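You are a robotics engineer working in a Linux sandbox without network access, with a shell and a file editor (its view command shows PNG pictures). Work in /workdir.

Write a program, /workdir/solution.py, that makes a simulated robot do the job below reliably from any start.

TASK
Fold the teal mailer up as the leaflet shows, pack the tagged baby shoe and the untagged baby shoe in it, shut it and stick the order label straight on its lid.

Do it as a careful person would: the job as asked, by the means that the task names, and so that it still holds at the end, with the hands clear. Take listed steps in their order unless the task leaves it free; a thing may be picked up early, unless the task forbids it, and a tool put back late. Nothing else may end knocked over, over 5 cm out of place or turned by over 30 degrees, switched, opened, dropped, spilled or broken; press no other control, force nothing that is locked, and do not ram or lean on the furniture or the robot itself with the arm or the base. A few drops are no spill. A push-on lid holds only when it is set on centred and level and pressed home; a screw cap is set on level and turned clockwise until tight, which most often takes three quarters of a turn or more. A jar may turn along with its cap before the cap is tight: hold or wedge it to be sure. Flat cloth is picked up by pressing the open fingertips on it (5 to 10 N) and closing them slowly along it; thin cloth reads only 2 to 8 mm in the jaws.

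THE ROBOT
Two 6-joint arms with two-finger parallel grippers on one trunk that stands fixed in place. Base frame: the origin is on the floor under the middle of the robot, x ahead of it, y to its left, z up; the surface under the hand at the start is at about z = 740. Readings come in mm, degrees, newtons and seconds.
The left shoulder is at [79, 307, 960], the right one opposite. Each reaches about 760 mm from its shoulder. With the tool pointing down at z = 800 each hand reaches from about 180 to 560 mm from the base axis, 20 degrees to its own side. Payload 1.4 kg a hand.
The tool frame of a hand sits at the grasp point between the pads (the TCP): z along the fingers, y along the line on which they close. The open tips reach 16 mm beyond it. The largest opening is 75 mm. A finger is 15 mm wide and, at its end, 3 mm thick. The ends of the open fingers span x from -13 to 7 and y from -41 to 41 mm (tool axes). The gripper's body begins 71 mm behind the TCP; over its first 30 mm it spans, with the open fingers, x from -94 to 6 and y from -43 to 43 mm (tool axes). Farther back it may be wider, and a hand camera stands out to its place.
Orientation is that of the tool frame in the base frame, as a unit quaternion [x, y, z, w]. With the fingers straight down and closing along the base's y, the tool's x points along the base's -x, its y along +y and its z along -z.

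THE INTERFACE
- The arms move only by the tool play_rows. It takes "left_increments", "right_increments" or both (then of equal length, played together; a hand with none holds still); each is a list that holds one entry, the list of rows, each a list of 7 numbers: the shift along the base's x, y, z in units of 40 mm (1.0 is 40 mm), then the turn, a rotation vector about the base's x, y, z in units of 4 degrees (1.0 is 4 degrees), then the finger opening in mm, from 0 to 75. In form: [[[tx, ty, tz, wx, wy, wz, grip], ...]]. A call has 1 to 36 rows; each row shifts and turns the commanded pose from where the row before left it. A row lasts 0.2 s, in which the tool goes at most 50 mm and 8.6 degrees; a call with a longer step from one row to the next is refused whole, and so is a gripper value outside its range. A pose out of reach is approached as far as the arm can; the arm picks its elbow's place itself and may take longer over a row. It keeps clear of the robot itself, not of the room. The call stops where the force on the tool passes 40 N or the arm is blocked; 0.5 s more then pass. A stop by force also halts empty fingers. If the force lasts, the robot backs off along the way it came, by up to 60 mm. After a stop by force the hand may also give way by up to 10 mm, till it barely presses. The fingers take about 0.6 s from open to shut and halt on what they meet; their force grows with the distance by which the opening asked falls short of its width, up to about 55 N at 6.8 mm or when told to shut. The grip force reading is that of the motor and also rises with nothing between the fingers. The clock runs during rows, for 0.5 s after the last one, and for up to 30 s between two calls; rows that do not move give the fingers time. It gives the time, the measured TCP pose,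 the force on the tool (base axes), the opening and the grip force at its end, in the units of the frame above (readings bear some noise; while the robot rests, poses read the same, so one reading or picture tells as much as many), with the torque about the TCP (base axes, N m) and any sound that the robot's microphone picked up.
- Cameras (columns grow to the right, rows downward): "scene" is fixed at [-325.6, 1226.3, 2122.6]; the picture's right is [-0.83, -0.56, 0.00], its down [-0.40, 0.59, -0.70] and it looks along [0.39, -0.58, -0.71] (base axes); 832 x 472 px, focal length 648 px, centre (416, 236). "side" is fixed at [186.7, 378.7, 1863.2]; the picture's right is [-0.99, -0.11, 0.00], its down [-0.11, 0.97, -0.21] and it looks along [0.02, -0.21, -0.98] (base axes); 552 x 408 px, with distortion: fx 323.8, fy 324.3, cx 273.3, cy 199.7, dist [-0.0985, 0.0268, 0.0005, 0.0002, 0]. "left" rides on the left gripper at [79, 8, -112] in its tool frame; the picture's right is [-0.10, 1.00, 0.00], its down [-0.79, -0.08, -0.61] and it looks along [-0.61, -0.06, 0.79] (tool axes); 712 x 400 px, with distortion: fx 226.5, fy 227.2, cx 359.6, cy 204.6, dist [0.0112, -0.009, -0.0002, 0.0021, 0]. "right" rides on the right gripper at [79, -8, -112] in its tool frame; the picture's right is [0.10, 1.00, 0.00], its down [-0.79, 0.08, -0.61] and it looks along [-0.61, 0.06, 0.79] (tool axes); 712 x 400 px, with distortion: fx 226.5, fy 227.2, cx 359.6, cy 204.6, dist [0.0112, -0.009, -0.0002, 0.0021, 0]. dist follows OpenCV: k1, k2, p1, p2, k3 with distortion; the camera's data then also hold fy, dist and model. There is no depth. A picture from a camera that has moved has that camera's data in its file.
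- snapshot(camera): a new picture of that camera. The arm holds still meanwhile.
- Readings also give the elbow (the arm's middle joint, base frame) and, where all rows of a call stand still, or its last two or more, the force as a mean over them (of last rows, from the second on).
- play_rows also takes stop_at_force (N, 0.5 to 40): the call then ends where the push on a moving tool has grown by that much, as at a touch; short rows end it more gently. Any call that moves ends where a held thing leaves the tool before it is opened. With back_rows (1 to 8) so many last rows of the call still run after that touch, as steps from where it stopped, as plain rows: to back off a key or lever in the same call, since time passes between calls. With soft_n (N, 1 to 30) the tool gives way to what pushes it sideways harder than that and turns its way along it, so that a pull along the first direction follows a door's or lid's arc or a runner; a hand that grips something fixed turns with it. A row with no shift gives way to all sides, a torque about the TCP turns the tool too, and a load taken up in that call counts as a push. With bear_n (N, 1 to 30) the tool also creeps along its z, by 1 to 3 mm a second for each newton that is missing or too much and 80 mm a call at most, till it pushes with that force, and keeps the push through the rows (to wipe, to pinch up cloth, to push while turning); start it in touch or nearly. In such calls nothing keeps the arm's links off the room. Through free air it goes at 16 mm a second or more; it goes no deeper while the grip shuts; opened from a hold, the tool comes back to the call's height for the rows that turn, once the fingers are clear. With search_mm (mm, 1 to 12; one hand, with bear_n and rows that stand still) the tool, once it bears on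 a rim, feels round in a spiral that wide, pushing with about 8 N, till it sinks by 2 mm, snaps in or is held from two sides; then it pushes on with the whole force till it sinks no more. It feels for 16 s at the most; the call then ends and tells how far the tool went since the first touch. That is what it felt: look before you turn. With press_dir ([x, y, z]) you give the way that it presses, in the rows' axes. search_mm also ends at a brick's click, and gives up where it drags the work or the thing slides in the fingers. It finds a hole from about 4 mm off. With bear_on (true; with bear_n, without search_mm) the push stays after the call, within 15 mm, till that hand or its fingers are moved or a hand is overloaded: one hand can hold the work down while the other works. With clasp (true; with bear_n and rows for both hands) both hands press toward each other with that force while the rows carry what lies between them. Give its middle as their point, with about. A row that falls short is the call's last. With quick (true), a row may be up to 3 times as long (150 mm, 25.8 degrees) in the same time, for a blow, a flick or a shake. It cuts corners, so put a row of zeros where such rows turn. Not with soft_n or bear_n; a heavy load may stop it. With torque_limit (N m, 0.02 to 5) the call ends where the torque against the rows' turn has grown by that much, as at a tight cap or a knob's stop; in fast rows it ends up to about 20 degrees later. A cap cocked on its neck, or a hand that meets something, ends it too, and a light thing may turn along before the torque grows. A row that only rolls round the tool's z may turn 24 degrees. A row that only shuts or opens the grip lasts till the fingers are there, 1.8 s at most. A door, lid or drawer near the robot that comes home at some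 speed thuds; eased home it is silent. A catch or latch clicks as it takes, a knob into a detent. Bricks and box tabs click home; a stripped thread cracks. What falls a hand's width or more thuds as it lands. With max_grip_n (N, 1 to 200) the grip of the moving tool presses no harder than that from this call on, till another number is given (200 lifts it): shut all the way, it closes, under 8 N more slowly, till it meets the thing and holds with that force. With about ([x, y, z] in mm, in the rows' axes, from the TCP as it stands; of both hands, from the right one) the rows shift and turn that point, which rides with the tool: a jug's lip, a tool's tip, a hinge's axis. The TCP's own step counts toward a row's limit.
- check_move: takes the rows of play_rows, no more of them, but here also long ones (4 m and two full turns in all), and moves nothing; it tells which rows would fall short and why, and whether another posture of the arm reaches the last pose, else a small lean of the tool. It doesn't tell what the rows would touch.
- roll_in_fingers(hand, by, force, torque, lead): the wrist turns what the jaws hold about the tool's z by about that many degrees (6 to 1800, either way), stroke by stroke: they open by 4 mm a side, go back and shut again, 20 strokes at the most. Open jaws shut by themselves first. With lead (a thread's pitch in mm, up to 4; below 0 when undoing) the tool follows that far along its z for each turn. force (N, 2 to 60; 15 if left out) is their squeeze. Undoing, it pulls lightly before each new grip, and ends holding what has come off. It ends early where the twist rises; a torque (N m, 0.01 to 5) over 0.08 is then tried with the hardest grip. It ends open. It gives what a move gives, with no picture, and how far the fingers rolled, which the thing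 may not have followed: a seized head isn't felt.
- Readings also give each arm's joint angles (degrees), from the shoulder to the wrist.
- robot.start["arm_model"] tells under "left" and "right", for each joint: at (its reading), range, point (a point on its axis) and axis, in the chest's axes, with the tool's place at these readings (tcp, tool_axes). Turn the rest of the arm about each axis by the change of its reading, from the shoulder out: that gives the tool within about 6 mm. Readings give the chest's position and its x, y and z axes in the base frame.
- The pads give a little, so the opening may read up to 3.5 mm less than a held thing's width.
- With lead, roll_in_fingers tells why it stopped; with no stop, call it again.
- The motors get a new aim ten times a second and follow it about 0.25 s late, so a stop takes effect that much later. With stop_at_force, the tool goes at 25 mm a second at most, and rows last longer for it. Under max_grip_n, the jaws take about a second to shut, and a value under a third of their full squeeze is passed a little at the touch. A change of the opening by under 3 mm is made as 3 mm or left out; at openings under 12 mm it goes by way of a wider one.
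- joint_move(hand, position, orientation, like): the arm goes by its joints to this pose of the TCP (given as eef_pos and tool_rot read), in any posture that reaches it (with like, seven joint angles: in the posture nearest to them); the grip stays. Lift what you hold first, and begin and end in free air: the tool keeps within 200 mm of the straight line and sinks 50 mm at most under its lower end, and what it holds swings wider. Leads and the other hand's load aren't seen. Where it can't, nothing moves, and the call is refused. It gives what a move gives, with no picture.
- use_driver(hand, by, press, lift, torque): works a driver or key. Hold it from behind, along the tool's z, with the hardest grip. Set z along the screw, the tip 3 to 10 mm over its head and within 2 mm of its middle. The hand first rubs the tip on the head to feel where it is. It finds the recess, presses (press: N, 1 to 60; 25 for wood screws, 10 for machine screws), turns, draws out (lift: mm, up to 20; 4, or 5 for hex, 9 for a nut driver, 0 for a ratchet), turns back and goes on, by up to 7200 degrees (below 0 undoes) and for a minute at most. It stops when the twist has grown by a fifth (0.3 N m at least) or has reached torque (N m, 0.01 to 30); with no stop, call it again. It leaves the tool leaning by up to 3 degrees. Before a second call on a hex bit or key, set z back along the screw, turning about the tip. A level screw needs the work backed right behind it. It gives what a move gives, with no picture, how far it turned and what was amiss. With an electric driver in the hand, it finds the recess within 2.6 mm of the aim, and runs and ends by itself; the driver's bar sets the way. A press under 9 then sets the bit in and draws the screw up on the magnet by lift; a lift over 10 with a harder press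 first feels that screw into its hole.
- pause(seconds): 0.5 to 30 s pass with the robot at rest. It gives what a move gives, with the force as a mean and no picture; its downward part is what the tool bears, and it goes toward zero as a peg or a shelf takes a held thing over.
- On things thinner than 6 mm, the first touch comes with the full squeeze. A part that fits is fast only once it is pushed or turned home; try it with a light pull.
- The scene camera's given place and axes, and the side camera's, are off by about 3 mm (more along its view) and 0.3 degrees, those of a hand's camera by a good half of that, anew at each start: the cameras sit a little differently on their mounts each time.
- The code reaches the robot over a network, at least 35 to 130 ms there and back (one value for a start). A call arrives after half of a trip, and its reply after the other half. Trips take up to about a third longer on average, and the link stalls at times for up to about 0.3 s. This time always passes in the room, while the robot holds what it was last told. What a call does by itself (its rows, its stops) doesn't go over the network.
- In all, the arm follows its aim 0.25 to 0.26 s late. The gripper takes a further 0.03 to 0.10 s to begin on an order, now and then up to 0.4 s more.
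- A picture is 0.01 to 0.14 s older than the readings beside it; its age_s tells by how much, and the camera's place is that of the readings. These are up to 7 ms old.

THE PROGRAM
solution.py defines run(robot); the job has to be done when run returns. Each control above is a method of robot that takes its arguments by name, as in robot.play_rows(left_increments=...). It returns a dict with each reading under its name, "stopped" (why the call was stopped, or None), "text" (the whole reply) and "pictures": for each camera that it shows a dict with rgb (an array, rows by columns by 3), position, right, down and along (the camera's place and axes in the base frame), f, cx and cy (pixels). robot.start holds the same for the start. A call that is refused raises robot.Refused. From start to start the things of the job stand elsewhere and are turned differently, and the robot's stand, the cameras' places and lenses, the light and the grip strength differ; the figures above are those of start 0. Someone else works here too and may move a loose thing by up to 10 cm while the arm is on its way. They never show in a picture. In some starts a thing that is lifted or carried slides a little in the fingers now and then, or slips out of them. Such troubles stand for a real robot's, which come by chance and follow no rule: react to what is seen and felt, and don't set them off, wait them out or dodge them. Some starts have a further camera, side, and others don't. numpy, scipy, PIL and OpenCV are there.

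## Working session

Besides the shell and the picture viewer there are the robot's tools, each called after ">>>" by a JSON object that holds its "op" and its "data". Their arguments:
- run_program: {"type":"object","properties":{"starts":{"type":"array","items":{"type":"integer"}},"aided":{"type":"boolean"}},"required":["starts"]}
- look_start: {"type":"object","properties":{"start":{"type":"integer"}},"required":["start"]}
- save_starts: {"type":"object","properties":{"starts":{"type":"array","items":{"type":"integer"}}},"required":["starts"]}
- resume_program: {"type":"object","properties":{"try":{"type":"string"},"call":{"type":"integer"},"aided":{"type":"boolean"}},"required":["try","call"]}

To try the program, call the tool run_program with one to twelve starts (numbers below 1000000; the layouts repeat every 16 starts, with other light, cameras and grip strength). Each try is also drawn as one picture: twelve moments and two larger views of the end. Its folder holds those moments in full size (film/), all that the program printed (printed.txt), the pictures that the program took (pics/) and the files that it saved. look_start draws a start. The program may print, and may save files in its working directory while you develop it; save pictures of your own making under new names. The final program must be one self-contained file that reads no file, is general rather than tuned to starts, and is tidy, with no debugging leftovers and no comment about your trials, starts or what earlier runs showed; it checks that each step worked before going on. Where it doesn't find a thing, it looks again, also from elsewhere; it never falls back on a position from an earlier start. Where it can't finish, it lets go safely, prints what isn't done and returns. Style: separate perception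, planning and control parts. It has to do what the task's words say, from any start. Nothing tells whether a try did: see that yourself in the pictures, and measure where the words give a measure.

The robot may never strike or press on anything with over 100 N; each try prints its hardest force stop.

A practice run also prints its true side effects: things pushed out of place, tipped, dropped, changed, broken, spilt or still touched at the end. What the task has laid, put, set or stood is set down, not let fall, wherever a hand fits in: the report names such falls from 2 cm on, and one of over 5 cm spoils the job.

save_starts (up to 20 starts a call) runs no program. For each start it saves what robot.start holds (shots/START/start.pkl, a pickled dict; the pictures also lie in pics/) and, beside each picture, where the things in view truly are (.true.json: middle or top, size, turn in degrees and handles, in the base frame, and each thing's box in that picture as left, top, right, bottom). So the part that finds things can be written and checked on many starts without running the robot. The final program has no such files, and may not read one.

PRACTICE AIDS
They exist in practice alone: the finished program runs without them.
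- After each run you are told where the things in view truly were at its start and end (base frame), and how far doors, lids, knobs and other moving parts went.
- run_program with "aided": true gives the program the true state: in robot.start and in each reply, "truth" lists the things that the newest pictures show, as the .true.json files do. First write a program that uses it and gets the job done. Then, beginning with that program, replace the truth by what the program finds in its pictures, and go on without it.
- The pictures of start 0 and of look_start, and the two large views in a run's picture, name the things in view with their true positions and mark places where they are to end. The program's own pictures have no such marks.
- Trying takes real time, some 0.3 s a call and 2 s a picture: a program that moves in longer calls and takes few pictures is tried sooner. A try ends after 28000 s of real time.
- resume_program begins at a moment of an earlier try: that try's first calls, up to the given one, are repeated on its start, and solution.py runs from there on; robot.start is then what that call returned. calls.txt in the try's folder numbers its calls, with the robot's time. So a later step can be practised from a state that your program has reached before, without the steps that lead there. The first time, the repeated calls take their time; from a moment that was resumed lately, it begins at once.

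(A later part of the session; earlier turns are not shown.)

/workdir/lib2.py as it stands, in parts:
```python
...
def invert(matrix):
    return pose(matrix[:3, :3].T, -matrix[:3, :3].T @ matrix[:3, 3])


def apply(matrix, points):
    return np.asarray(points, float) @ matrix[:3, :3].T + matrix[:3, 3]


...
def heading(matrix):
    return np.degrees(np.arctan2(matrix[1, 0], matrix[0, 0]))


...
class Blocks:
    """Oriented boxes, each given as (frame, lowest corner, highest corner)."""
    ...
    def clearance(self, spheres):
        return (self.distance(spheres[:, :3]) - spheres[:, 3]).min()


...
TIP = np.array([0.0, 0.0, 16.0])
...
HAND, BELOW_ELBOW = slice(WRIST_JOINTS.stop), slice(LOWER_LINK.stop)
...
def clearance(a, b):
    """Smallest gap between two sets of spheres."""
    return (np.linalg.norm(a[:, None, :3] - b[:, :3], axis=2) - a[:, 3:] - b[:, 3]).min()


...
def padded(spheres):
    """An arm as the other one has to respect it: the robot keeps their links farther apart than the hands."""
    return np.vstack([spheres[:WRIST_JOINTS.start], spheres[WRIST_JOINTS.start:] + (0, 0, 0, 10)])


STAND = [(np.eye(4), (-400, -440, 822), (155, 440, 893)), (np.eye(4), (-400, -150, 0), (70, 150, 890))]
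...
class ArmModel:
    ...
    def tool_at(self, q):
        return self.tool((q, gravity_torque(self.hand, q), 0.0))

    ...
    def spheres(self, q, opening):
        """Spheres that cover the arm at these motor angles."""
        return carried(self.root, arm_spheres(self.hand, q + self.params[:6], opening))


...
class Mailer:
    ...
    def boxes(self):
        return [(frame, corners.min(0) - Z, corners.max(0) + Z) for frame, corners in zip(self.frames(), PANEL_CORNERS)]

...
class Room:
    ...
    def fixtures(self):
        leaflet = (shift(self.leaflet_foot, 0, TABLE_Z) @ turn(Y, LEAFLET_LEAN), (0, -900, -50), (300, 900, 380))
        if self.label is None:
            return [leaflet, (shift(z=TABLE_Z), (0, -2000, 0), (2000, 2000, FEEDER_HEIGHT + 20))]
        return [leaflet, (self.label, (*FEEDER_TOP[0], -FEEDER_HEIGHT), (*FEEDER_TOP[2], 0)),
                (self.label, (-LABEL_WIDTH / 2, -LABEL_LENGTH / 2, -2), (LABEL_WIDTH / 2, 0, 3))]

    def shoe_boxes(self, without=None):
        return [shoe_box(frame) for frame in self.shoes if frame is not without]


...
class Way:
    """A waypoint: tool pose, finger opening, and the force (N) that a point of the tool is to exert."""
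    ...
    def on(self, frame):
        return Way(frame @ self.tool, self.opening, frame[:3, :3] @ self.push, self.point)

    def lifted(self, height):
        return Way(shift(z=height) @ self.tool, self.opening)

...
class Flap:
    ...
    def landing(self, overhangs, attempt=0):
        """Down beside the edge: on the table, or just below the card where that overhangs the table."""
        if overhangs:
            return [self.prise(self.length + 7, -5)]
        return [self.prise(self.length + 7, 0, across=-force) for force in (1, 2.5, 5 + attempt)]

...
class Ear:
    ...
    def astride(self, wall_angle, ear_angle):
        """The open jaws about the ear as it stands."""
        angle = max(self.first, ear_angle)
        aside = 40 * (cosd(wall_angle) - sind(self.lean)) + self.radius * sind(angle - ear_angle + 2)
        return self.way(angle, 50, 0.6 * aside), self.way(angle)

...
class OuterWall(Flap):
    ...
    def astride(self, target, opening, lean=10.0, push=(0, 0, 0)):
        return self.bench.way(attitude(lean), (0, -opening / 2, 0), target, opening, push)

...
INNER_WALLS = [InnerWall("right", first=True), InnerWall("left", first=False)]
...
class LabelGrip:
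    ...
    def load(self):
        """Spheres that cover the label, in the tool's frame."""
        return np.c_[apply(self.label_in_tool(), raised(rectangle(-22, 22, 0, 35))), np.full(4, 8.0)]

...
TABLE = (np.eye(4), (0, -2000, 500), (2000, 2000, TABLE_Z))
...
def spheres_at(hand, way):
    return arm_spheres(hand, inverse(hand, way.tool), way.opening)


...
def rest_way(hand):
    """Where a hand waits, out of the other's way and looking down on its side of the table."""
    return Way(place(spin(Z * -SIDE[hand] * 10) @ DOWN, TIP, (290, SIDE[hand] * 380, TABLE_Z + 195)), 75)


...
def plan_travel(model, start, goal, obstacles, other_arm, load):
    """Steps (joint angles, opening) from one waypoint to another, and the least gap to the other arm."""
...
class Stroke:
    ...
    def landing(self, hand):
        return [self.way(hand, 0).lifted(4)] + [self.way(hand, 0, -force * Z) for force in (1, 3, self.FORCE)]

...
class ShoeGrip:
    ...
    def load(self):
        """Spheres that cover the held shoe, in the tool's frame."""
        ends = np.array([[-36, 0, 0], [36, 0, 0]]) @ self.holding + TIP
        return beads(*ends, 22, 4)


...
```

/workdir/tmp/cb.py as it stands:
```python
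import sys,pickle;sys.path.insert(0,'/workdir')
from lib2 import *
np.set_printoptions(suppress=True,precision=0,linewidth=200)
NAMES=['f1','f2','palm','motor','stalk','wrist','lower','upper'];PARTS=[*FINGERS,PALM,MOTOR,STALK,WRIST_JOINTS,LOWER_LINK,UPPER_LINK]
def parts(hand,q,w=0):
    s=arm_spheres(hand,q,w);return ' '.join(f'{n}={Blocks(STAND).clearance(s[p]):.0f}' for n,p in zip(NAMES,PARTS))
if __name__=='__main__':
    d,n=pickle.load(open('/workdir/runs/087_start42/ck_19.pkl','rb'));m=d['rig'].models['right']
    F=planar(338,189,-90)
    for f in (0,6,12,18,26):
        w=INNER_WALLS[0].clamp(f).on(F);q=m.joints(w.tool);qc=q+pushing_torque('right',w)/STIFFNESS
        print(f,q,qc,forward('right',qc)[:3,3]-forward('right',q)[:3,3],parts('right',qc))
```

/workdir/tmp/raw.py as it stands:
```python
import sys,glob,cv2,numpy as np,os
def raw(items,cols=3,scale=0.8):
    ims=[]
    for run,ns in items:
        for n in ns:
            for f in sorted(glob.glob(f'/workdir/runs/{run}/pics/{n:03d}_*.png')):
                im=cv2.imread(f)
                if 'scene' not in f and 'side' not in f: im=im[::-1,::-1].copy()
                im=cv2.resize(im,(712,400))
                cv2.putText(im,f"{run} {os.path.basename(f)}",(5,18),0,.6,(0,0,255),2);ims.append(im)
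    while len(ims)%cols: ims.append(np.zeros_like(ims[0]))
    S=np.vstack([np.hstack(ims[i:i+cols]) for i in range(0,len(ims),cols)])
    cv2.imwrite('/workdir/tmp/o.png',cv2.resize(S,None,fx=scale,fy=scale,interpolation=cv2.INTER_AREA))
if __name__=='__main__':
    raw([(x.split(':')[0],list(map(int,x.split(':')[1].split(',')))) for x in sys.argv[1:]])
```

View /workdir/tmp/o.png

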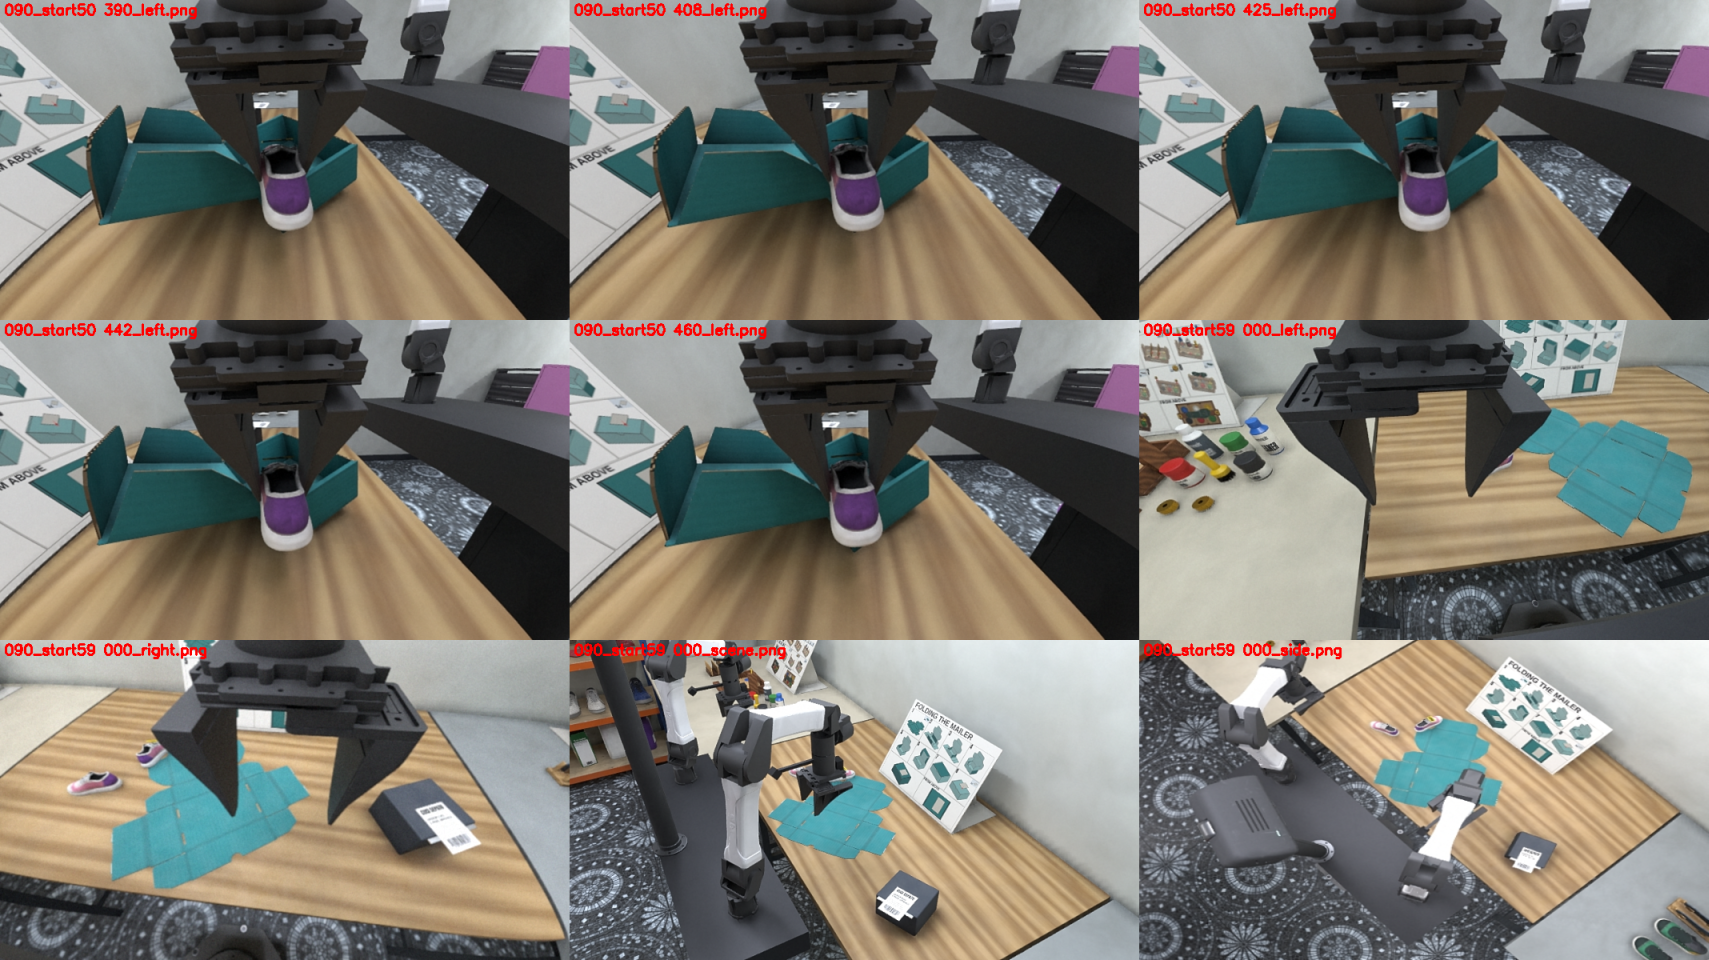

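```bash
cd /workdir; ls runs/090_start52/pics | grep png | tail -36 | tr '\n' ' '; python3 tmp/raw.py 090_start59:357,368,373,381,383,388,394,397,402,410,412,419
```

```text
270_right.png 275_left.png 276_right.png 278_left.png 283_left.png 290_left.png 293_right.png 299_left.png 307_right.png 318_left.png 319_right.png 321_left.png 332_left.png 337_left.png 345_left.png 347_left.png 352_left.png 359_left.png 362_left.png 367_left.png 375_left.png 377_left.png 385_left.png 388_right.png 398_right.png 404_left.png 405_right.png 411_right.png 419_right.png 425_left.png 426_left.png 429_left.png 430_right.png 439_left.png 448_left.png 449_left.png 
```

View /workdir/tmp/o.png

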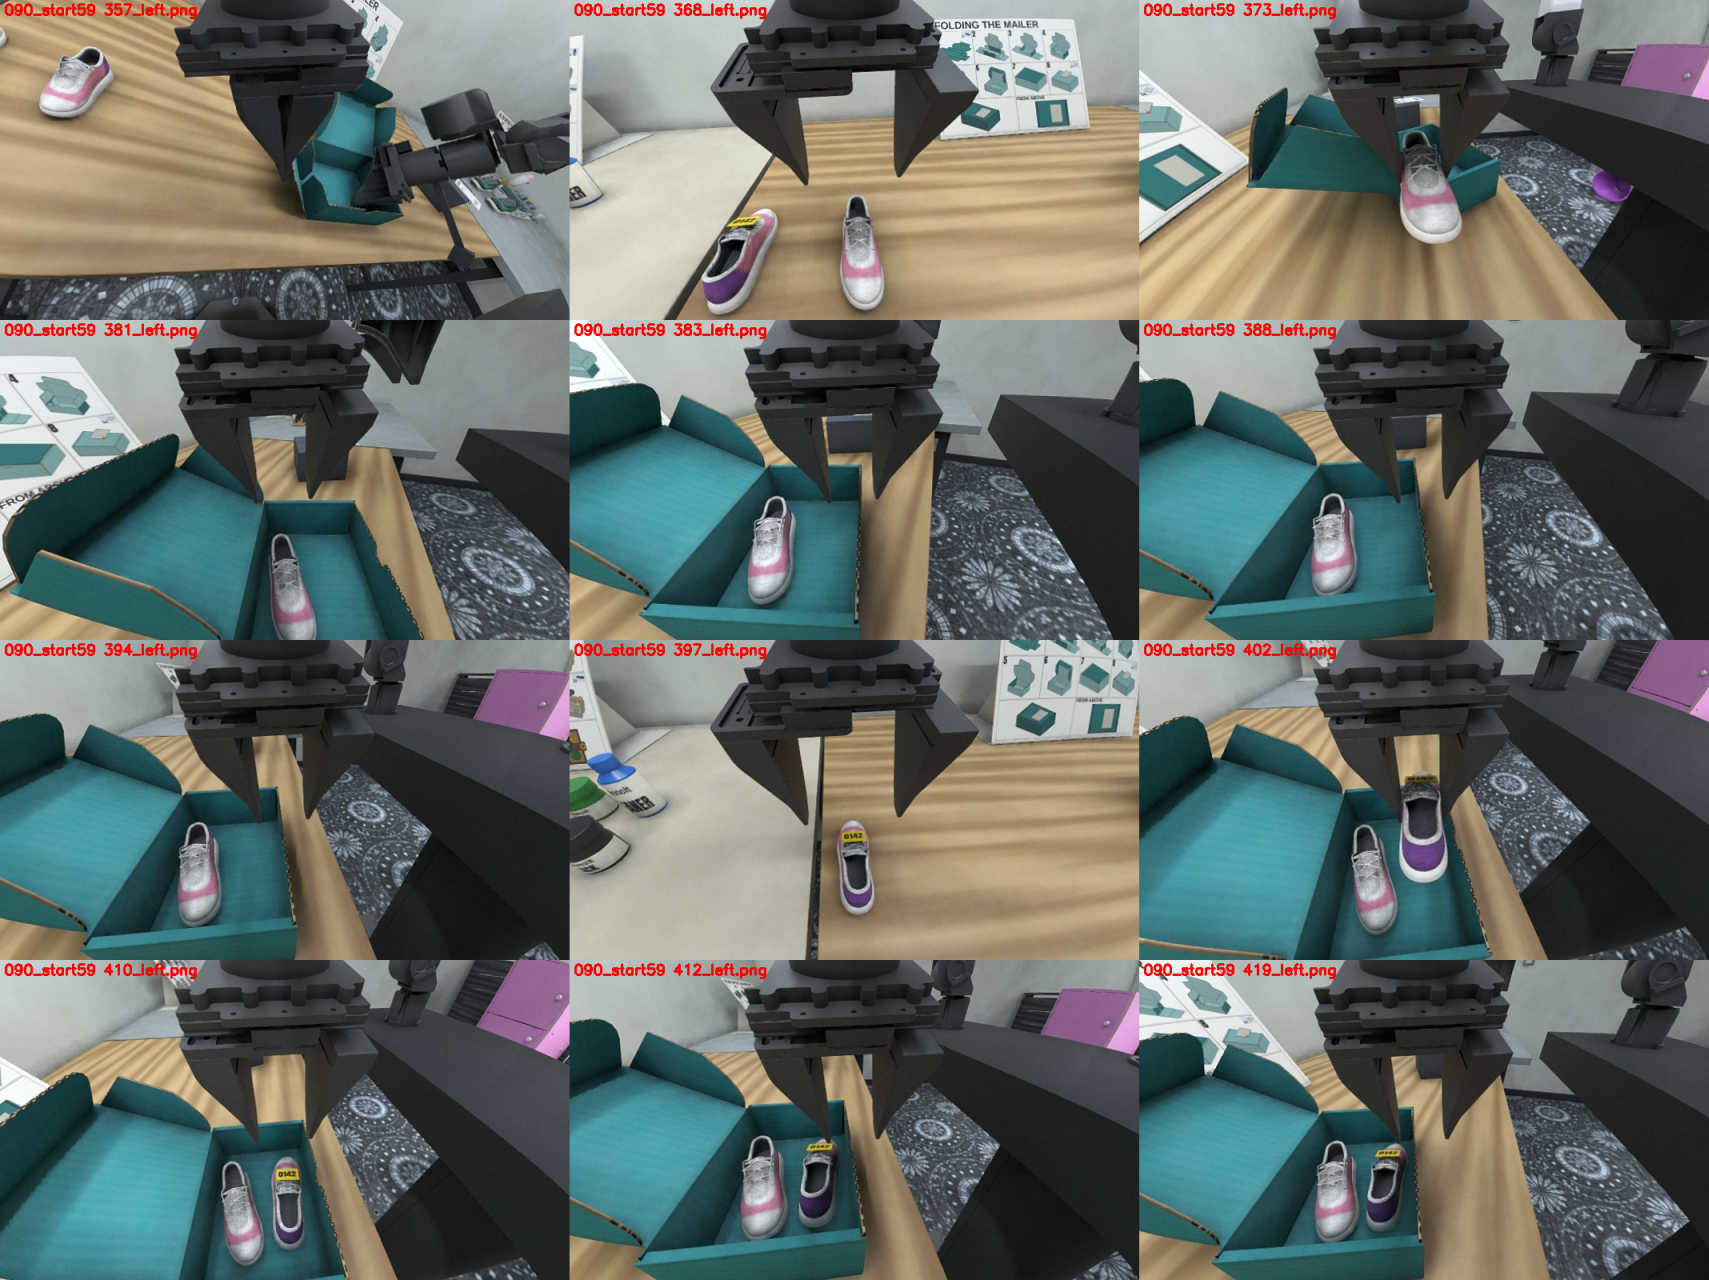

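```bash
cd /workdir; cat src/b_mailer.py; grep -n "class MailerView" src/c_perception.py
```

```text
# =============================================================================
# The things
# =============================================================================

# The mailer's frame lies at the middle of its base, x to its right, y toward the lid.
CARD = 1.7
WALL_Y, WALL_H = 62.0, 58.1
SIDE_X, TOP_X, INNER_X, INNER_END = 85.9, 143.9, 148.6, 205.5
EAR_X, EAR_END = 83.3, 140.8
LID_Y, TUCK_Y, TUCK_END = 120.1, 241.8, 294.8
WING_X, WING_END = 77.4, 127.5
BOX_HEIGHT = 61.0

_FRONT = [(0, -108.8), (4.5, -109.7), (8.2, -112.2), (10.6, -115.8), (11.5, -120.1), (EAR_X, -120.1)]
_EAR = [(EAR_X, 118.9), (117, 116.4), (EAR_END, 103.1), (EAR_END, 64.0)]
_INNER = [(INNER_X, -59.7), (INNER_END, -56.9), (INNER_END, 56.9), (INNER_X, 59.7)]
_WING = [(80, 121.5), (95.6, 129.5), (107.6, 141.3), (118.9, 158.1), (WING_END, 175.3), (WING_END, 220),
         (WING_X, 237.8)]
_TUCK = [(73.4, TUCK_Y), (73.4, 273), (71, 283), (64.4, 290.9), (53, TUCK_END), (0, TUCK_END)]


def mirrored(half):
    """A symmetric outline from its right half, counter-clockwise."""
    half = np.array(half, float)
    return np.vstack([half, (half * (-1, 1))[::-1][half[::-1, 0] > 0]])


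BLANK_OUTLINE = mirrored(_FRONT + [(x, -y) for x, y in _EAR] + [(TOP_X, -WALL_Y)] + _INNER + [(TOP_X, WALL_Y)]
                         + _EAR[::-1] + _WING + _TUCK)


def _panels():
    """Name -> (parent, a point on the crease, the way the flat panel runs from it, corners)."""
    panels = {
        "base": (None, (0, 0), (0, 0), mirrored([(SIDE_X, -WALL_Y), (SIDE_X, WALL_Y)])),
        "front": ("base", (0, -WALL_Y), (0, -1), mirrored(_FRONT + [(EAR_X, -WALL_Y)])),
        "back": ("base", (0, WALL_Y), (0, 1), mirrored([(EAR_X, WALL_Y), (EAR_X, LID_Y)])),
        "lid": ("back", (0, LID_Y), (0, 1), mirrored([(WING_X, LID_Y), (WING_X, TUCK_Y)])),
        "tuck": ("lid", (0, TUCK_Y), (0, 1), mirrored(_TUCK))}
    ear = np.array(_EAR + [(EAR_X, 64.0)])
    halves = {
        "front ear": ("front", EAR_X, (ear * (1, -1))),
        "back ear": ("back", EAR_X, ear[::-1]),
        "outer": ("base", SIDE_X, [(SIDE_X, -WALL_Y), (TOP_X, -WALL_Y), (TOP_X, WALL_Y), (SIDE_X, WALL_Y)]),
        "top": ("outer", TOP_X, [(TOP_X, -60.0), (INNER_X, -59.7), (INNER_X, 59.7), (TOP_X, 60.0)]),
        "inner": ("top", INNER_X, _INNER),
        "wing": ("lid", WING_X, [(WING_X, 121.5)] + _WING)}
    for hand in HANDS:
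        sign = -SIDE[hand]
        for name, (parent, x, corners) in halves.items():
            parent = parent if parent in panels else f"{hand} {parent}"
            panels[f"{hand} {name}"] = (parent, (sign * x, 0), (sign, 0), (np.array(corners) * (sign, 1))[::sign])
    return panels


PANELS = _panels()
PANEL_CORNERS = [raised(panel[3], CARD / 2) for panel in PANELS.values()]


class Mailer:
    """Where the mailer lies and how far each of its creases is folded."""

    def __init__(self, frame, folds=None):
        self.frame = frame
        self.folds = dict.fromkeys(PANELS, 0.0) | (folds or {})

    def with_folds(self, folds):
        return Mailer(self.frame, self.folds | folds)

    def frames(self):
        """For each panel the pose that takes its place in the flat blank to the room."""
        frames = {None: self.frame}
        for name, (parent, crease, run, _) in PANELS.items():
            frames[name] = frames[parent] @ turn((run[1], -run[0], 0), self.folds[name], (*crease, CARD / 2))
        return np.array([frames[name] for name in PANELS])

    def polygons(self):
        return [apply(frame, corners) for frame, corners in zip(self.frames(), PANEL_CORNERS)]

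    def boxes(self):
        return [(frame, corners.min(0) - Z, corners.max(0) + Z) for frame, corners in zip(self.frames(), PANEL_CORNERS)]

    def moved_to(self, frame):
        return Mailer(frame, self.folds)


SHOE_LENGTH, SHOE_WIDTH, SHOE_HEIGHT = 111.0, 41.0, 41.0

# The label's frame lies at its middle, y along its long side, away from the end that overhangs the feeder.
LABEL_WIDTH, LABEL_LENGTH, LABEL_ON_LID = 60.0, 85.0, (19.0, 0.0)
FEEDER_HEIGHT = 75.0
FEEDER_TOP = rectangle(-60, 60, -18, 100)
LEAFLET_LEAN = 25.0


def shoe_box(frame):
    half = np.array([SHOE_LENGTH, SHOE_WIDTH]) / 2
    return frame, (*-half, 0), (*half, SHOE_HEIGHT)


class Room:
    """What stands on the table, and where the table ends; until that is seen, anything may stand anywhere."""

    def __init__(self, outline=None, leaflet_foot=640.0, label=None, shoes=()):
        self.outline, self.leaflet_foot, self.label, self.shoes = outline, leaflet_foot, label, list(shoes)

    def support(self, point):
        """How far a point lies inside the table's edge."""
        return cv2.pointPolygonTest(self.outline, (float(point[0]), float(point[1])), True)

    def fixtures(self):
        leaflet = (shift(self.leaflet_foot, 0, TABLE_Z) @ turn(Y, LEAFLET_LEAN), (0, -900, -50), (300, 900, 380))
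        if self.label is None:
            return [leaflet, (shift(z=TABLE_Z), (0, -2000, 0), (2000, 2000, FEEDER_HEIGHT + 20))]
        return [leaflet, (self.label, (*FEEDER_TOP[0], -FEEDER_HEIGHT), (*FEEDER_TOP[2], 0)),
                (self.label, (-LABEL_WIDTH / 2, -LABEL_LENGTH / 2, -2), (LABEL_WIDTH / 2, 0, 3))]

    def shoe_boxes(self, without=None):
        return [shoe_box(frame) for frame in self.shoes if frame is not without]
473:class MailerView:
```

```bash
cd /workdir; sed -n 1,175p src/d_routes.py; cat tmp/st.py; cat dryall.sh
```

```text
# =============================================================================
# Planning: where to work, and how to get there
# =============================================================================

TABLE = (np.eye(4), (0, -2000, 500), (2000, 2000, TABLE_Z))
FACING_AWAY = -90.0


def shortfall(value, wanted):
    """Penalty for a value that falls short."""
    return np.maximum(0.0, wanted - value) ** 2 / 10


def nearer_hand(frame):
    return "left" if frame[1, 3] > 0 else "right"


def spheres_at(hand, way):
    return arm_spheres(hand, inverse(hand, way.tool), way.opening)


def free_room(spheres, obstacles):
    return min(obstacles.clearance(spheres[BELOW_ELBOW]), own_gap(spheres))


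def strain(model, way, obstacles):
    """Penalty of a waypoint for a stretched arm, joints near their limits and a hand near the table or obstacles."""
    q = model.joints(way.tool)
    margin, spheres = joint_margin(q), model.spheres(q, way.opening)
    body = spheres[PALM.start:HAND.stop]
    cost = (shortfall(margin, 14) + 100 * (margin < 1) + shortfall(q[2], 56) / 2.5
            + shortfall(free_room(spheres, obstacles), 25)
            + 3 * shortfall((body[:, 2] - body[:, 3]).min() - TABLE_Z, 10))
    if way.tool[0, 3] < 440:
        commands = [q] + [q + pushing_lead(model.hand, way)] * bool(way.push.any())
        cost += 5 * shortfall(min(body_gap(model.hand, command, way.opening) for command in commands), 14)
    return cost


def crowding(meetings, frame):
    """Penalty for arms that come close to each other."""
    return sum(shortfall(clearance(*[padded(spheres_at(hand, way.on(frame))) for hand, way in meeting.items()]), 25)
               for meeting in meetings)


def spread_out(points, count):
    """Numbers of so many points, picked to lie far from each other."""
    distances = np.linalg.norm(points - points.mean(0), axis=1)
    picked = []
    for _ in range(min(count, len(points))):
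        picked.append(int(distances.argmax()))
        distances = np.linalg.norm(points[:, None] - points[picked], axis=2).min(1)
    return picked


def rest_way(hand):
    """Where a hand waits, out of the other's way and looking down on its side of the table."""
    return Way(place(spin(Z * -SIDE[hand] * 10) @ DOWN, TIP, (290, SIDE[hand] * 380, TABLE_Z + 195)), 75)


def outward_way(hand, x=400.0, y=230.0):
    """A hand's camera looks out over its own side of the table."""
    return Way(place(spin(Z * SIDE[hand] * 60) @ DOWN, TIP, (x, SIDE[hand] * y, TABLE_Z + 180)), 75)


def viewpoints():
    """Hands and places from which to look for a thing that is missing."""
    for hand in HANDS:
        yield hand, outward_way(hand)
        yield hand, Bench(hand).way(attitude(10, 15, 40), TIP, (80, 0, 190), 75).on(planar(400, 0, FACING_AWAY))
        yield hand, outward_way(hand, 470, 380)
        yield hand, outward_way(hand, 280, 380)
        yield hand, rest_way(hand)


def plan_travel(model, start, goal, obstacles, other_arm, load):
    """Steps (joint angles, opening) from one waypoint to another, and the least gap to the other arm."""
    def rise(way, height):
        lift = max(0.0, TABLE_Z + height - apply(way.tool, TIP)[2])
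        steps = np.linspace(0, lift, int(np.ceil(lift / 22)) + 1)
        return [(model.reach(way.lifted(step).tool), way.opening) for step in steps]

    def swing(a, b):
        count = int(max(np.abs(a - b).max() / 4, gap(forward(model.hand, a), forward(model.hand, b))[0] / 22)) + 1
        return [(q, goal.opening) for q in np.linspace(a, b, count + 1)[1:]]

    def gaps(q, opening):
        arm = model.spheres(q, opening)
        held = carried(model.tool_at(q), load) if len(load) else load
        return (obstacles.clearance(np.vstack([arm[BELOW_ELBOW], held])), own_gap(arm),
                clearance(np.vstack([padded(arm)[BELOW_ELBOW], held]), other_arm),
                2 * body_gap(model.hand, q, opening) if arm[HAND, 0].min() < 260 else np.inf)

    best = (np.inf,)
    rest = model.joints(rest_way(model.hand).tool)
    for by_rest, height in itertools.product((False, True), (0, 60, 100, 140, 180, 220)):
        up, down = rise(start, height), rise(goal, height)[::-1]
        stops = [up[-1][0]] + [rest] * by_rest + [down[0][0]]
        across = [step for a, b in zip(stops, stops[1:]) for step in swing(a, b)]
        hurry = 2.0 * (len(up) + len(down)) + len(across)
        if hurry < best[0]:
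            found = np.array([gaps(*step) for step in up[1:] + across + down[1:]])
            cost = hurry + shortfall(found.min(1), 30).sum()
            if cost < best[0]:
                best = (cost, up + up[-1:] + across[1::2] + down[:1] + down, found[:, 2].min())
    return best[1:]


def calibration_ways(model, picture, blank, obstacles, heights, count, posture):
    """Places, far apart in joint space, from which a hand's camera sees much of the blank."""
    outline = apply(blank, outline_samples(BLANK_OUTLINE, 30.0)[0])
    middle = planar(*apply(blank, 60 * Y)[:2], FACING_AWAY)
    ways, joints, seen = [], [], []
    for inward, ahead, yaw, *target in itertools.product((0, 25, 48), (-6, 10, 25), (-25, 15, 55, 95),
                                                         (-40, 70, 180, 290), (-90, 0, 70), heights):
        way = Bench(model.hand).way(attitude(inward, ahead, yaw), TIP, target, 75).on(middle)
        q = inverse(model.hand, way.tool)
        if joint_margin(q) > 10 and q[1] > -28 and free_room(arm_spheres(model.hand, q, 75), obstacles) > 35:
            ways.append(way)
            joints.append(q)
            seen.append(picture.shows(picture.project(outline, way.tool @ model.mount)).mean())
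    good = np.flatnonzero(np.array(seen) >= min(0.6, np.percentile(seen, 75)))
    left = list(good[spread_out(np.array(joints)[good] * (1.5, 1.5, 1, 1, 1, 0.6), count)])
    ordered = []
    while left:
        left.sort(key=lambda index: -np.abs(joints[index] - posture).max())
        posture = joints[left[-1]]
        ordered.append(ways[left.pop()])
    return ordered


def cramped_handle(mailer, frame, obstacles):
    """Penalty for too little room above the raised front wall, by which the mailer is moved."""
    return shortfall(obstacles.distance(apply(frame, [(0, -WALL_Y, 100)]))[0], 110) * (mailer.folds["front"] > 55)


def rim_of(mailer):
    """Points all over the mailer's rims, in its own frame."""
    frames = mailer.moved_to(np.eye(4)).frames()[RIM_PANEL[::5]]
    return np.einsum("nij,nj->ni", frames[:, :3, :3], RIM_POINTS[::5]) + frames[:, :3, 3]


class Stance:
    """The best place for the mailer, near a given heading, for the hands to make some moves at it."""

    def __init__(self, moves, mailer, yaw, room, models):
        self.mailer, self.yaw, self.room, self.models = mailer, yaw, room, models
        self.obstacles, self.rim = Blocks(room.fixtures() + STAND), rim_of(mailer)
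        self.least_support = -20 if mailer.folds["back"] < 30 else 10
        self.edges = [move.edge for move in moves if isinstance(move, Flap)]
        self.meetings = [meeting for move in moves if isinstance(move, LabelGrip) for meeting in move.meetings()]
        ways = [pair for move in moves for pair in move.ways()]
        features = [np.r_[1e4 * SIDE[hand], way.tool[:3, 3], 150 * way.tool[:3, :3].ravel()] for hand, way in ways]
        self.ways = [ways[index] for index in spread_out(np.array(features), 48)]
        self.frame = self.search()
        self.least = self.cost(self.frame)

    def cost(self, frame, bound=np.inf):
        room = self.obstacles.distance(apply(frame, self.rim)).min()
        off_brink = np.array([abs(self.room.support(apply(frame, edge)) - 3) for edge in self.edges])
        cost = (wrap(heading(frame) - self.yaw) ** 2 / 40 + 3 * shortfall(room, 18) + shortfall(room, 40) / 4
                + (6 * shortfall(off_brink, 17) + shortfall(off_brink, 36) / 5).sum() + crowding(self.meetings, frame)
                + cramped_handle(self.mailer, frame, self.obstacles)
                + shortfall(min(map(self.room.support, apply(frame, PANEL_CORNERS[0]))), self.least_support))
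        for hand, way in self.ways:
            if cost < bound:
                cost += strain(self.models[hand], way.on(frame), self.obstacles)
        return cost

    def search(self):
        best = (np.inf, None)

        def consider(x, y, yaw):
import sys,pickle;sys.path.insert(0,'/workdir');sys.path.insert(0,'/workdir/tmp')
from lib2 import *
from cb import NAMES,PARTS
np.set_printoptions(suppress=True,precision=0,linewidth=200)
def load(run,ck):
    return pickle.load(open(f'/workdir/runs/{run}/ck_{ck}.pkl','rb'))[0]
def explain(d,move,F):
    models=d['rig'].models;room=d['room'];out=[]
    for hand,way in move.ways():
        m=models[hand];w=way.on(F);q=m.joints(w.tool);s=m.spheres(q,w.opening)
        fx=min((Blocks([b]).clearance(s[p]),n,i) for n,p in zip(NAMES[:-1],PARTS) for i,b in enumerate(room.fixtures()));st=min((Blocks(STAND).clearance(s[p]),n) for n,p in zip(NAMES[:-1],PARTS))
        c=strain(m,w,Blocks(room.fixtures()+STAND))
        if c>1: out.append(f'   {hand[0]} c={c:.0f} q={q} mg={joint_margin(q):.0f} fix={fx[0]:.0f}{fx[1]}{fx[2]} stand={st[0]:.0f}{st[1]} own={own_gap(s):.0f}')
    rim=Blocks(room.fixtures()+STAND).distance(apply(F,rim_of(d['mailer']))).min()
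    print(f'({F[0,3]:.0f},{F[1,3]:.0f},{heading(F):.0f}) rim {rim:.0f}',*out,sep='\n')
if __name__=='__main__':
    d=load('087_start42',12);print(d['room'].leaflet_foot,d['room'].outline[:,0].min())
    for F in planar(320,80,-83),planar(380,180,-85),planar(380,130,-60),planar(380,200,-110): explain(d,EARS[1],F)
#!/bin/bash
cd /workdir; export OMP_NUM_THREADS=1
a=${1:-"0 1 2 3 4 5 6 7"}; b=${2:-"8 9 10 11 12 13 14 15"}
timeout 570 python3 dry2.py $a > tmp/d1.txt 2>&1 & timeout 570 python3 dry2.py $b > tmp/d2.txt 2>&1; wait; cat tmp/d1.txt tmp/d2.txt | grep -v "^ *$" | grep -v "room front" | cut -c1-700
```

```bash
cd /workdir; sed -n 1,125p src/d_recipes.py; sed -n '/^class InnerWall/,/^class Lid/p' src/d_recipes.py
```

```text
# =============================================================================
# Planning: the moves of each step, in the mailer's frame
# =============================================================================

class Way:
    """A waypoint: tool pose, finger opening, and the force (N) that a point of the tool is to exert."""

    def __init__(self, tool, opening, push=(0, 0, 0), point=TIP):
        self.tool, self.opening = tool, opening
        self.push, self.point = np.asarray(push, float), np.asarray(point, float)

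    def on(self, frame):
        return Way(frame @ self.tool, self.opening, frame[:3, :3] @ self.push, self.point)

    def lifted(self, height):
        return Way(shift(z=height) @ self.tool, self.opening)

    def opened(self, opening):
        return Way(self.tool, opening, self.push, self.point)


def attitude(inward=0.0, ahead=0.0, yaw=0.0):
    """Tool rotation on a bench: fingers down and closing along x, turned by yaw, then pointed inward and ahead."""
    return spin((ahead, inward, 0)) @ spin(Z * yaw) @ facing(-Z, -Y)


class Bench:
    """A hand's own axes at the mailer: x toward its side, y away from the robot; the left hand's are mirrored."""

    def __init__(self, hand, lid_side=None):
        self.hand = hand
        self.axes = spin(Z * -90 * SIDE.get(lid_side, 0)) @ np.diag([-SIDE[hand], 1, 1])
        self.mirror = np.array([1, -SIDE[hand], 1])

    def way(self, rotation, point, target, opening, push=(0, 0, 0)):
        """The waypoint that puts a point of the tool on a target."""
        point = self.mirror * point
        return Way(place(self.axes @ rotation * self.mirror, point, self.axes @ target), opening,
                   self.axes @ push, point)

    def locate(self, tool, point):
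        return apply(tool, self.mirror * point) @ self.axes


def ray(angle, run=X):
    """Direction of a panel that is folded up by this angle."""
    return run * cosd(angle) + Z * sind(angle)


def crease_moment(angle, stiffness):
    """Moment (N mm) that folds a fresh crease so far."""
    return stiffness * min(angle, 0.45 * angle + 5.5)


def by(hand, ways):
    """Ways paired with their hand. Each move lists its telling ways so, for choosing where to make it."""
    return [(hand, way) for way in ways]


class Press:
    """Closed fingers that bear straight down on a spot."""

    def __init__(self, bench, rotation, spot, force, height=CARD):
        self.hand, self.spot = bench.hand, bench.axes @ (*spot, height)
        touch = bench.way(rotation, TIP, (*spot, height), 0)
        self.hover = touch.lifted(45)
        self.landing = [touch.lifted(3)] + [Way(touch.tool, 0, -f * Z) for f in (1, 3, 6, force)]

    def braced(self, push):
        """The press, leaning against a push of the other hand."""
        return Way(self.landing[-1].tool, 0, self.landing[-1].push - push)

    def ways(self):
        return by(self.hand, self.landing[-1:])


class Flap:
    """A flat panel that the closed fingers prise up by its edge, so far that it stays a little raised."""

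    TOP, MOST_LEAN, ENOUGH = 38.0, 32.0, 8.0

    def __init__(self, name, bench, holder, hinge, run, length, stiffness, rotation=attitude()):
        self.name, self.bench, self.hand, self.holder = name, bench, bench.hand, holder
        self.hinge, self.run = np.array([*hinge, 0.0]), np.array([*run, 0.0])
        self.length, self.stiffness, self.rotation = length, stiffness, rotation
        self.doubtful, self.prised = {name: (-3, 105)}, {name: 14}
        self.edge = bench.axes @ (self.hinge + length * self.run)
        self.inward = bench.axes @ -self.run
        self.grip = max(4.6, 1.6 + 1.45 * stiffness)
        self.hover = self.prise(length + 12, 0).lifted(60)

    def slope(self, mailer):
        return mailer.folds[self.name]

    def hinge_at(self, slope):
        return self.hinge

    def finger(self, outward, above=0.0):
        """A point at the lower corner of the fingers' ends, so far outward from between the jaws."""
        corner = np.clip(-20 * self.rotation[2, 0], -5, 5)
        return np.array([corner, np.sign(self.rotation[:, 1] @ self.run) * outward, TIP[2] - above])

    def way(self, finger, opening, lean, radius, angle, radial, across):
        """A finger at a radius and angle about the crease, pushing toward the crease and across the card."""
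        push = across * ray(angle + 90, self.run) - radial * ray(angle, self.run)
        return self.bench.way(spin(np.cross(Z, self.run) * lean) @ self.rotation, finger,
                              self.hinge_at(angle) + radius * ray(angle, self.run), opening, push)

    def prise(self, radius, angle, radial=0.0, across=0.0):
        """The fingers lean over the card as it rises, which keeps its edge on their flank."""
        lean = np.clip(4 + 0.82 * angle, 4, self.MOST_LEAN)
        return self.way(self.finger(-3), 0, -lean, radius, angle, radial, across)

    def radius(self, tool):
        return np.hypot(*np.array([self.run, Z]) @ (self.bench.locate(tool, self.finger(-3)) - self.hinge))

    def landing(self, overhangs, attempt=0):
        """Down beside the edge: on the table, or just below the card where that overhangs the table."""
        if overhangs:
            return [self.prise(self.length + 7, -5)]
        return [self.prise(self.length + 7, 0, across=-force) for force in (1, 2.5, 5 + attempt)]

    def catching(self, overhangs, attempt):
class InnerWall:
    """One finger pushes the side upright, both roll the inner wall down, clamp it and push its tabs home."""

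    Y_AT = -20.0

    def __init__(self, hand, first):
        self.name, self.hand, self.bench = f"{hand} inner", hand, Bench(hand)
        self.uprights = Uprights(hand) if first else None
        self.holder = None if first else Press(Bench(OTHER[hand]), attitude(20, 12), (26, -25), 14)
        self.result = {f"{hand} outer": 90, f"{hand} top": 88, f"{hand} inner": 92, "front": 90, "back": 91,
                       f"{hand} front ear": 90, f"{hand} back ear": 90}
        self.sprung = {f"{hand} outer": 54, f"{hand} top": 42, f"{hand} inner": 48}
        self.hover = self.inner_finger((195, -75, 130), 28, 0)

    def inner_finger(self, target, lean, opening, push=(0, 0, 0)):
        return self.bench.way(attitude(lean), (0, opening / 2 + 3, 16), target, opening, push)

    def outer_finger(self, height, lean, opening, down=0.0, inward=1.0):
        return self.bench.way(attitude(lean, np.interp(lean, (0, 20), (12, 0))), (0, -max(opening, 6) / 2, 16),
                              (86.8, self.Y_AT, height), opening, (-inward, 0, -down))

    def behind(self, outer, rolled, lean, opening=0.0, force=0.0, off=0.0):
        """One finger on the back of the inner wall, or so far off it."""
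        slope = outer + 2 * rolled
        return self.inner_finger(on_inner_wall(outer, rolled, 39, self.Y_AT) + off * ray(slope - 90),
                                 max(lean, 95 - slope), opening, force * ray(slope + 90))

    def reaching(self, outer, rolled):
        near = self.behind(outer, rolled, 38, off=22)
        return [Way(near.tool @ shift(z=-45), 0), near]

    def raising(self, outer, rolled):
        stages = ((33, 12, 38, 5, 0), (45, 17, 44, 20, 0.3), (58, 19, 50, 38, 0.5), (70, 20, 55, 48, 0.7),
                  (80, 21, 55, 48, 1), (90, 21, 55, 48, 1.2))
        return [self.behind(outer, rolled, 38)] + [self.behind(stage[0], max(rolled, stage[1]), *stage[2:])
                                                   for stage in stages if stage[0] > min(outer, 75)]

    def rolling(self):
        return [self.outer_finger(*stage) for stage in ((50, 38, 48, 1, 1.2), (49, 18, 44, 2, 1.2),
                                                        (42, 4, 39, 2.5, 1.2), (28, 0, 31, 2.5, 1.2), (15, 0, 22, 2))]

    def clamp(self, down=0.0):
        return self.outer_finger(14, 0, 0, down)

    def astride(self, height, opening):
        return self.bench.way(attitude(0, 12), TIP, (EAR_X, self.Y_AT - max(0, height - 13) / 12, height), opening)

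    def on_top(self):
        """Presses on the strip between the two walls."""
        return [Press(self.bench, attitude(24, 0, 90), (EAR_X + 0.7, y), force, BOX_HEIGHT)
                for y, force in ((-5, 15), (-28, 22))]

    def ways(self):
        ways = by(self.hand, self.reaching(54, 0) + self.raising(54, 0)[::2] + self.rolling()[::2] + [self.clamp(18)])
        return ways + (self.uprights or self.holder).ways()


EARS = [Ear(hand, wall) for hand in ("right", "left") for wall in ("front", "back")]
OUTER_WALLS = [OuterWall("right"), OuterWall("left")]
INNER_WALLS = [InnerWall("right", first=True), InnerWall("left", first=False)]

LABEL_PLACE = shift(*LABEL_ON_LID, BOX_HEIGHT)


class Lid:
```

```bash
cd /workdir; python3 - <<'E'
import json,numpy as np
np.set_printoptions(suppress=True,precision=2)
for run,ns in (('090_start59',['373_left','381_left','383_left','388_left','394_left','402_left']),('090_start50',['372_right','374_left','390_left']),('090_start52',['321_left','332_left','337_left','345_left','347_left','352_left','359_left'])):
    for n in ns:
        j=json.load(open(f'runs/{run}/pics/{n}.json'));a=np.array(j['along']);print(run,n,j['position'],np.degrees(np.arctan2(a[1],a[0])).round(1))
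E
grep -l "not where it had been" runs/08[0-9]_start*/log.txt runs/07[0-9]_start*/log.txt 2>/dev/null | while read f; do echo $f; grep "not where" $f | cut -c1-150; done
python3 tmp/raw.py 090_start52:318,319,321,332,337,345,347,352,359
```

```text
090_start59 373_left [407.9, 134.1, 922.7] -95.2
090_start59 381_left [364.8, 14.2, 952.2] -67.3
090_start59 383_left [283.5, -13.3, 922.5] -67.2
090_start59 388_left [291.0, 3.9, 919.9] -76.7
090_start59 394_left [332.9, 143.4, 928.8] -95.5
090_start59 402_left [365.5, 103.6, 954.1] -97.0
090_start50 372_right [255.9, -42.5, 890.5] 25.5
090_start50 374_left [194.9, 291.2, 980.0] -31.4
090_start50 390_left [389.2, 175.7, 918.0] -90.3
090_start52 321_left [222.0, 267.4, 968.3] -35.3
090_start52 332_left [230.3, 309.7, 920.6] 35.5
090_start52 337_left [410.2, 115.5, 922.4] -94.3
090_start52 345_left [357.7, -6.9, 949.6] -62.7
090_start52 347_left [273.9, -44.6, 913.3] -63.5
090_start52 352_left [277.6, -28.1, 917.0] -73.4
090_start52 359_left [330.3, 123.6, 928.4] -93.5
runs/080_start11/log.txt
>> Trouble trying to turn the mailer: the mailer was not where it had been.
runs/080_start3/log.txt
>> Trouble trying to lock the right side: the mailer was not where it had been.
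runs/080_start5/log.txt
>> Trouble trying to lock the right side: the mailer was not where it had been.
runs/080_start6/log.txt
>> Trouble trying to lock the right side: the mailer was not where it had been.
runs/080_start7/log.txt
>> Trouble trying to turn the mailer: the mailer was not where it had been.
runs/083_start26/log.txt
>> Trouble trying to lock the right side: the mailer was not where it had been.
runs/083_start29/log.txt
>> Trouble trying to shut the lid: the mailer was not where it had been.
runs/087_start36/log.txt
>> Trouble trying to lock the left side: the mailer was not where it had been.
runs/087_start42/log.txt
>> Trouble trying to lock the right side: the mailer was not where it had been.
```

View /workdir/tmp/o.png

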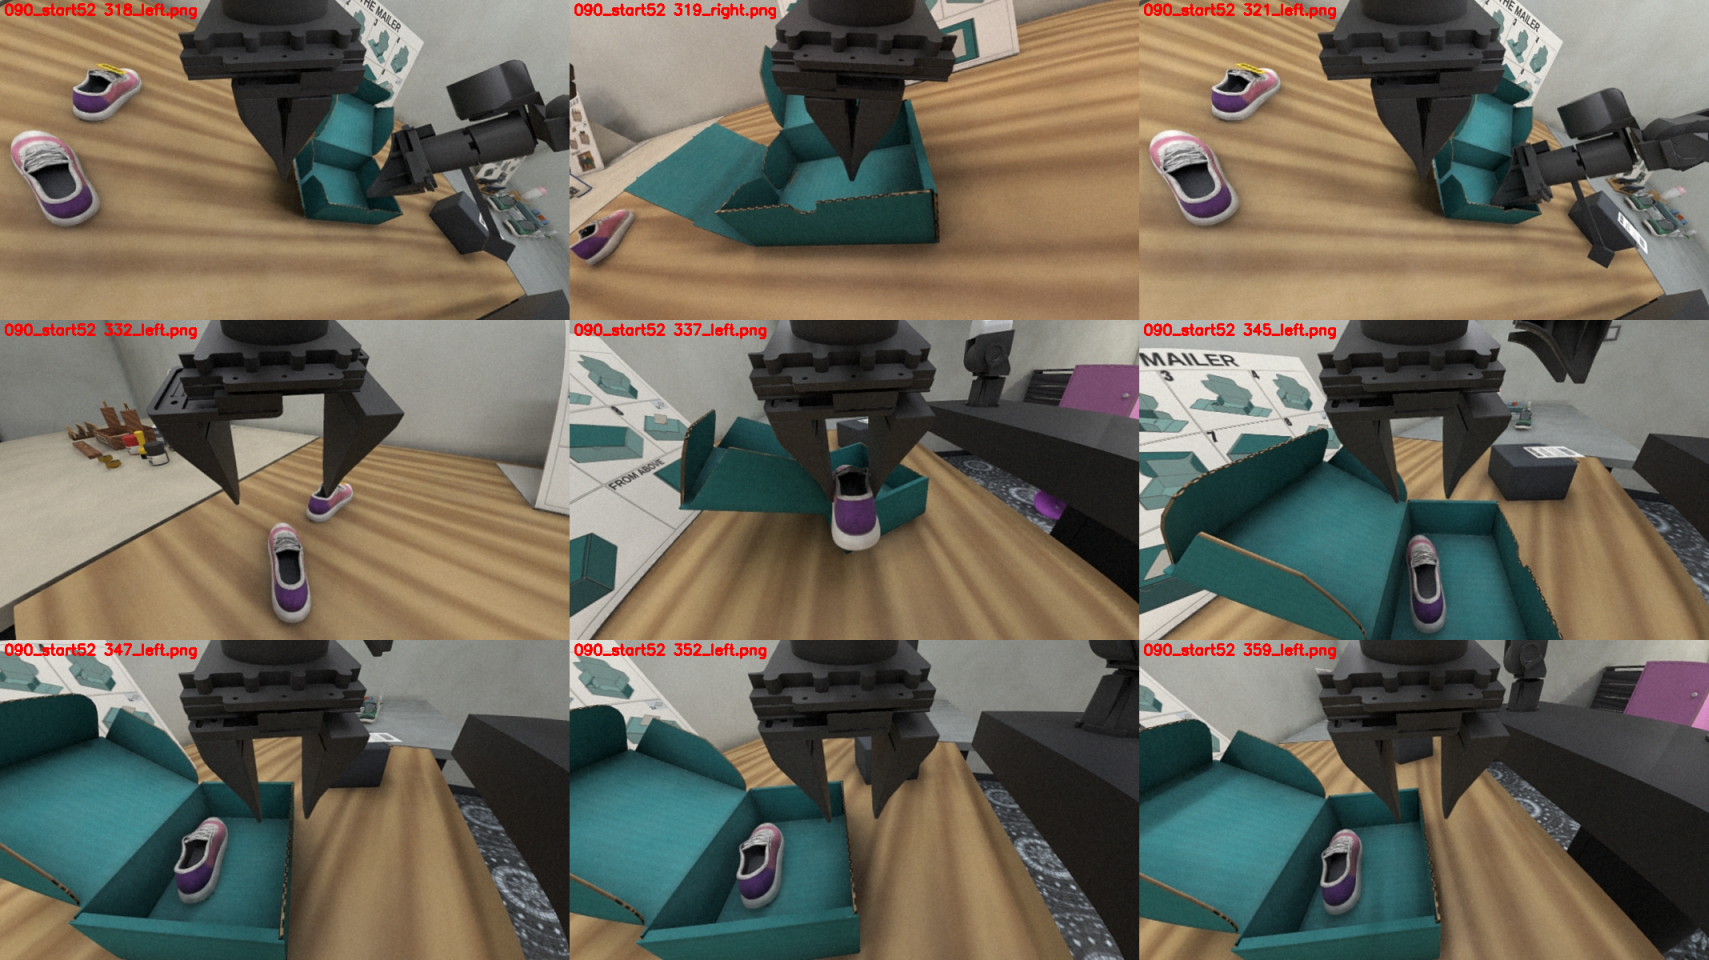

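```bash
cd /workdir; cat > tmp/wd.py <<'E'
from st import *
import glob
for f in sorted(glob.glob('/workdir/runs/087_start*/ck_21.pkl')):
    run=f.split('/')[-2];d=load(run,21);M=d['mailer'];models=d['rig'].models;room=d['room']
    wall=INNER_WALLS[1]
    start=Way(wall.holder.landing[-1].tool,0).lifted(12).on(M.frame)
    left=wall.astride(85,18).on(M.frame)
    obst=Blocks([TABLE]+STAND+room.fixtures()+room.shoe_boxes()+M.boxes())
    other=padded(spheres_at('left',left))
    steps,g=plan_travel(models['right'],start,rest_way('right'),obst,other,np.zeros((0,4)))
    print(run,M.frame[:2,3],round(heading(M.frame)),'gap other',round(g))
    print('   ',[ (*apply(invert(M.frame)@models['right'].tool_at(q),TIP).round().astype(int).tolist(),round(Blocks(M.boxes()).clearance(models['right'].spheres(q,o)[BELOW_ELBOW]))) for q,o in steps[:8]])
E
cd tmp; python3 wd.py
```

```text
087_start32 [421. 106.] -91 gap other 12
    [(26, -25, 14, -1), (26, -25, 35, 8), (26, -25, 57, 23), (26, -25, 78, 38), (26, -25, 100, 52), (26, -25, 100, 52), (76, -6, 110, 48), (127, 7, 120, 42)]
087_start33 [362.   4.] -93 gap other -3
    [(26, -25, 14, -2), (26, -25, 35, 6), (26, -25, 57, 21), (26, -25, 78, 36), (26, -25, 100, 51), (26, -25, 100, 51), (71, -6, 108, 43), (118, 7, 117, 36)]
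087_start34 [363.   2.] -89 gap other 27
    [(26, -25, 14, -2), (26, -25, 14, -2), (67, -6, 30, 13), (110, 7, 48, -5), (155, 13, 67, 31), (199, 13, 87, 78), (241, 6, 108, 124), (282, -7, 129, 168)]
087_start35 [362.  18.] -82 gap other 28
    [(26, -25, 14, -1), (26, -25, 14, -1), (69, -10, 30, 16), (114, -1, 48, 4), (158, 1, 66, 34), (202, -4, 85, 81), (243, -14, 105, 126), (282, -31, 125, 169)]
087_start36 [364. -16.] -85 gap other 28
    [(26, -25, 14, -2), (26, -25, 14, -2), (66, -11, 30, 13), (108, -3, 48, 3), (150, -2, 67, 27), (191, -6, 87, 71), (231, -16, 108, 115), (268, -32, 129, 157)]
087_start37 [379.  12.] -92 gap other 28
    [(26, -25, 14, -6), (26, -25, 14, -6), (67, -5, 30, 12), (109, 8, 48, -3), (153, 16, 66, 28), (197, 17, 85, 72), (239, 12, 104, 115), (280, 2, 124, 157)]
087_start40 [404.  46.] -91 gap other 4
    [(26, -25, 14, -2), (26, -25, 35, 7), (26, -25, 57, 21), (26, -25, 78, 36), (26, -25, 100, 51), (26, -25, 100, 51), (73, -10, 109, 45), (120, -1, 118, 43)]
087_start41 [380.  80.] -92 gap other 5
    [(26, -25, 14, -2), (26, -25, 35, 8), (26, -25, 57, 22), (26, -25, 78, 37), (26, -25, 100, 52), (26, -25, 100, 52), (73, -3, 108, 42), (120, 12, 117, 34)]
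```

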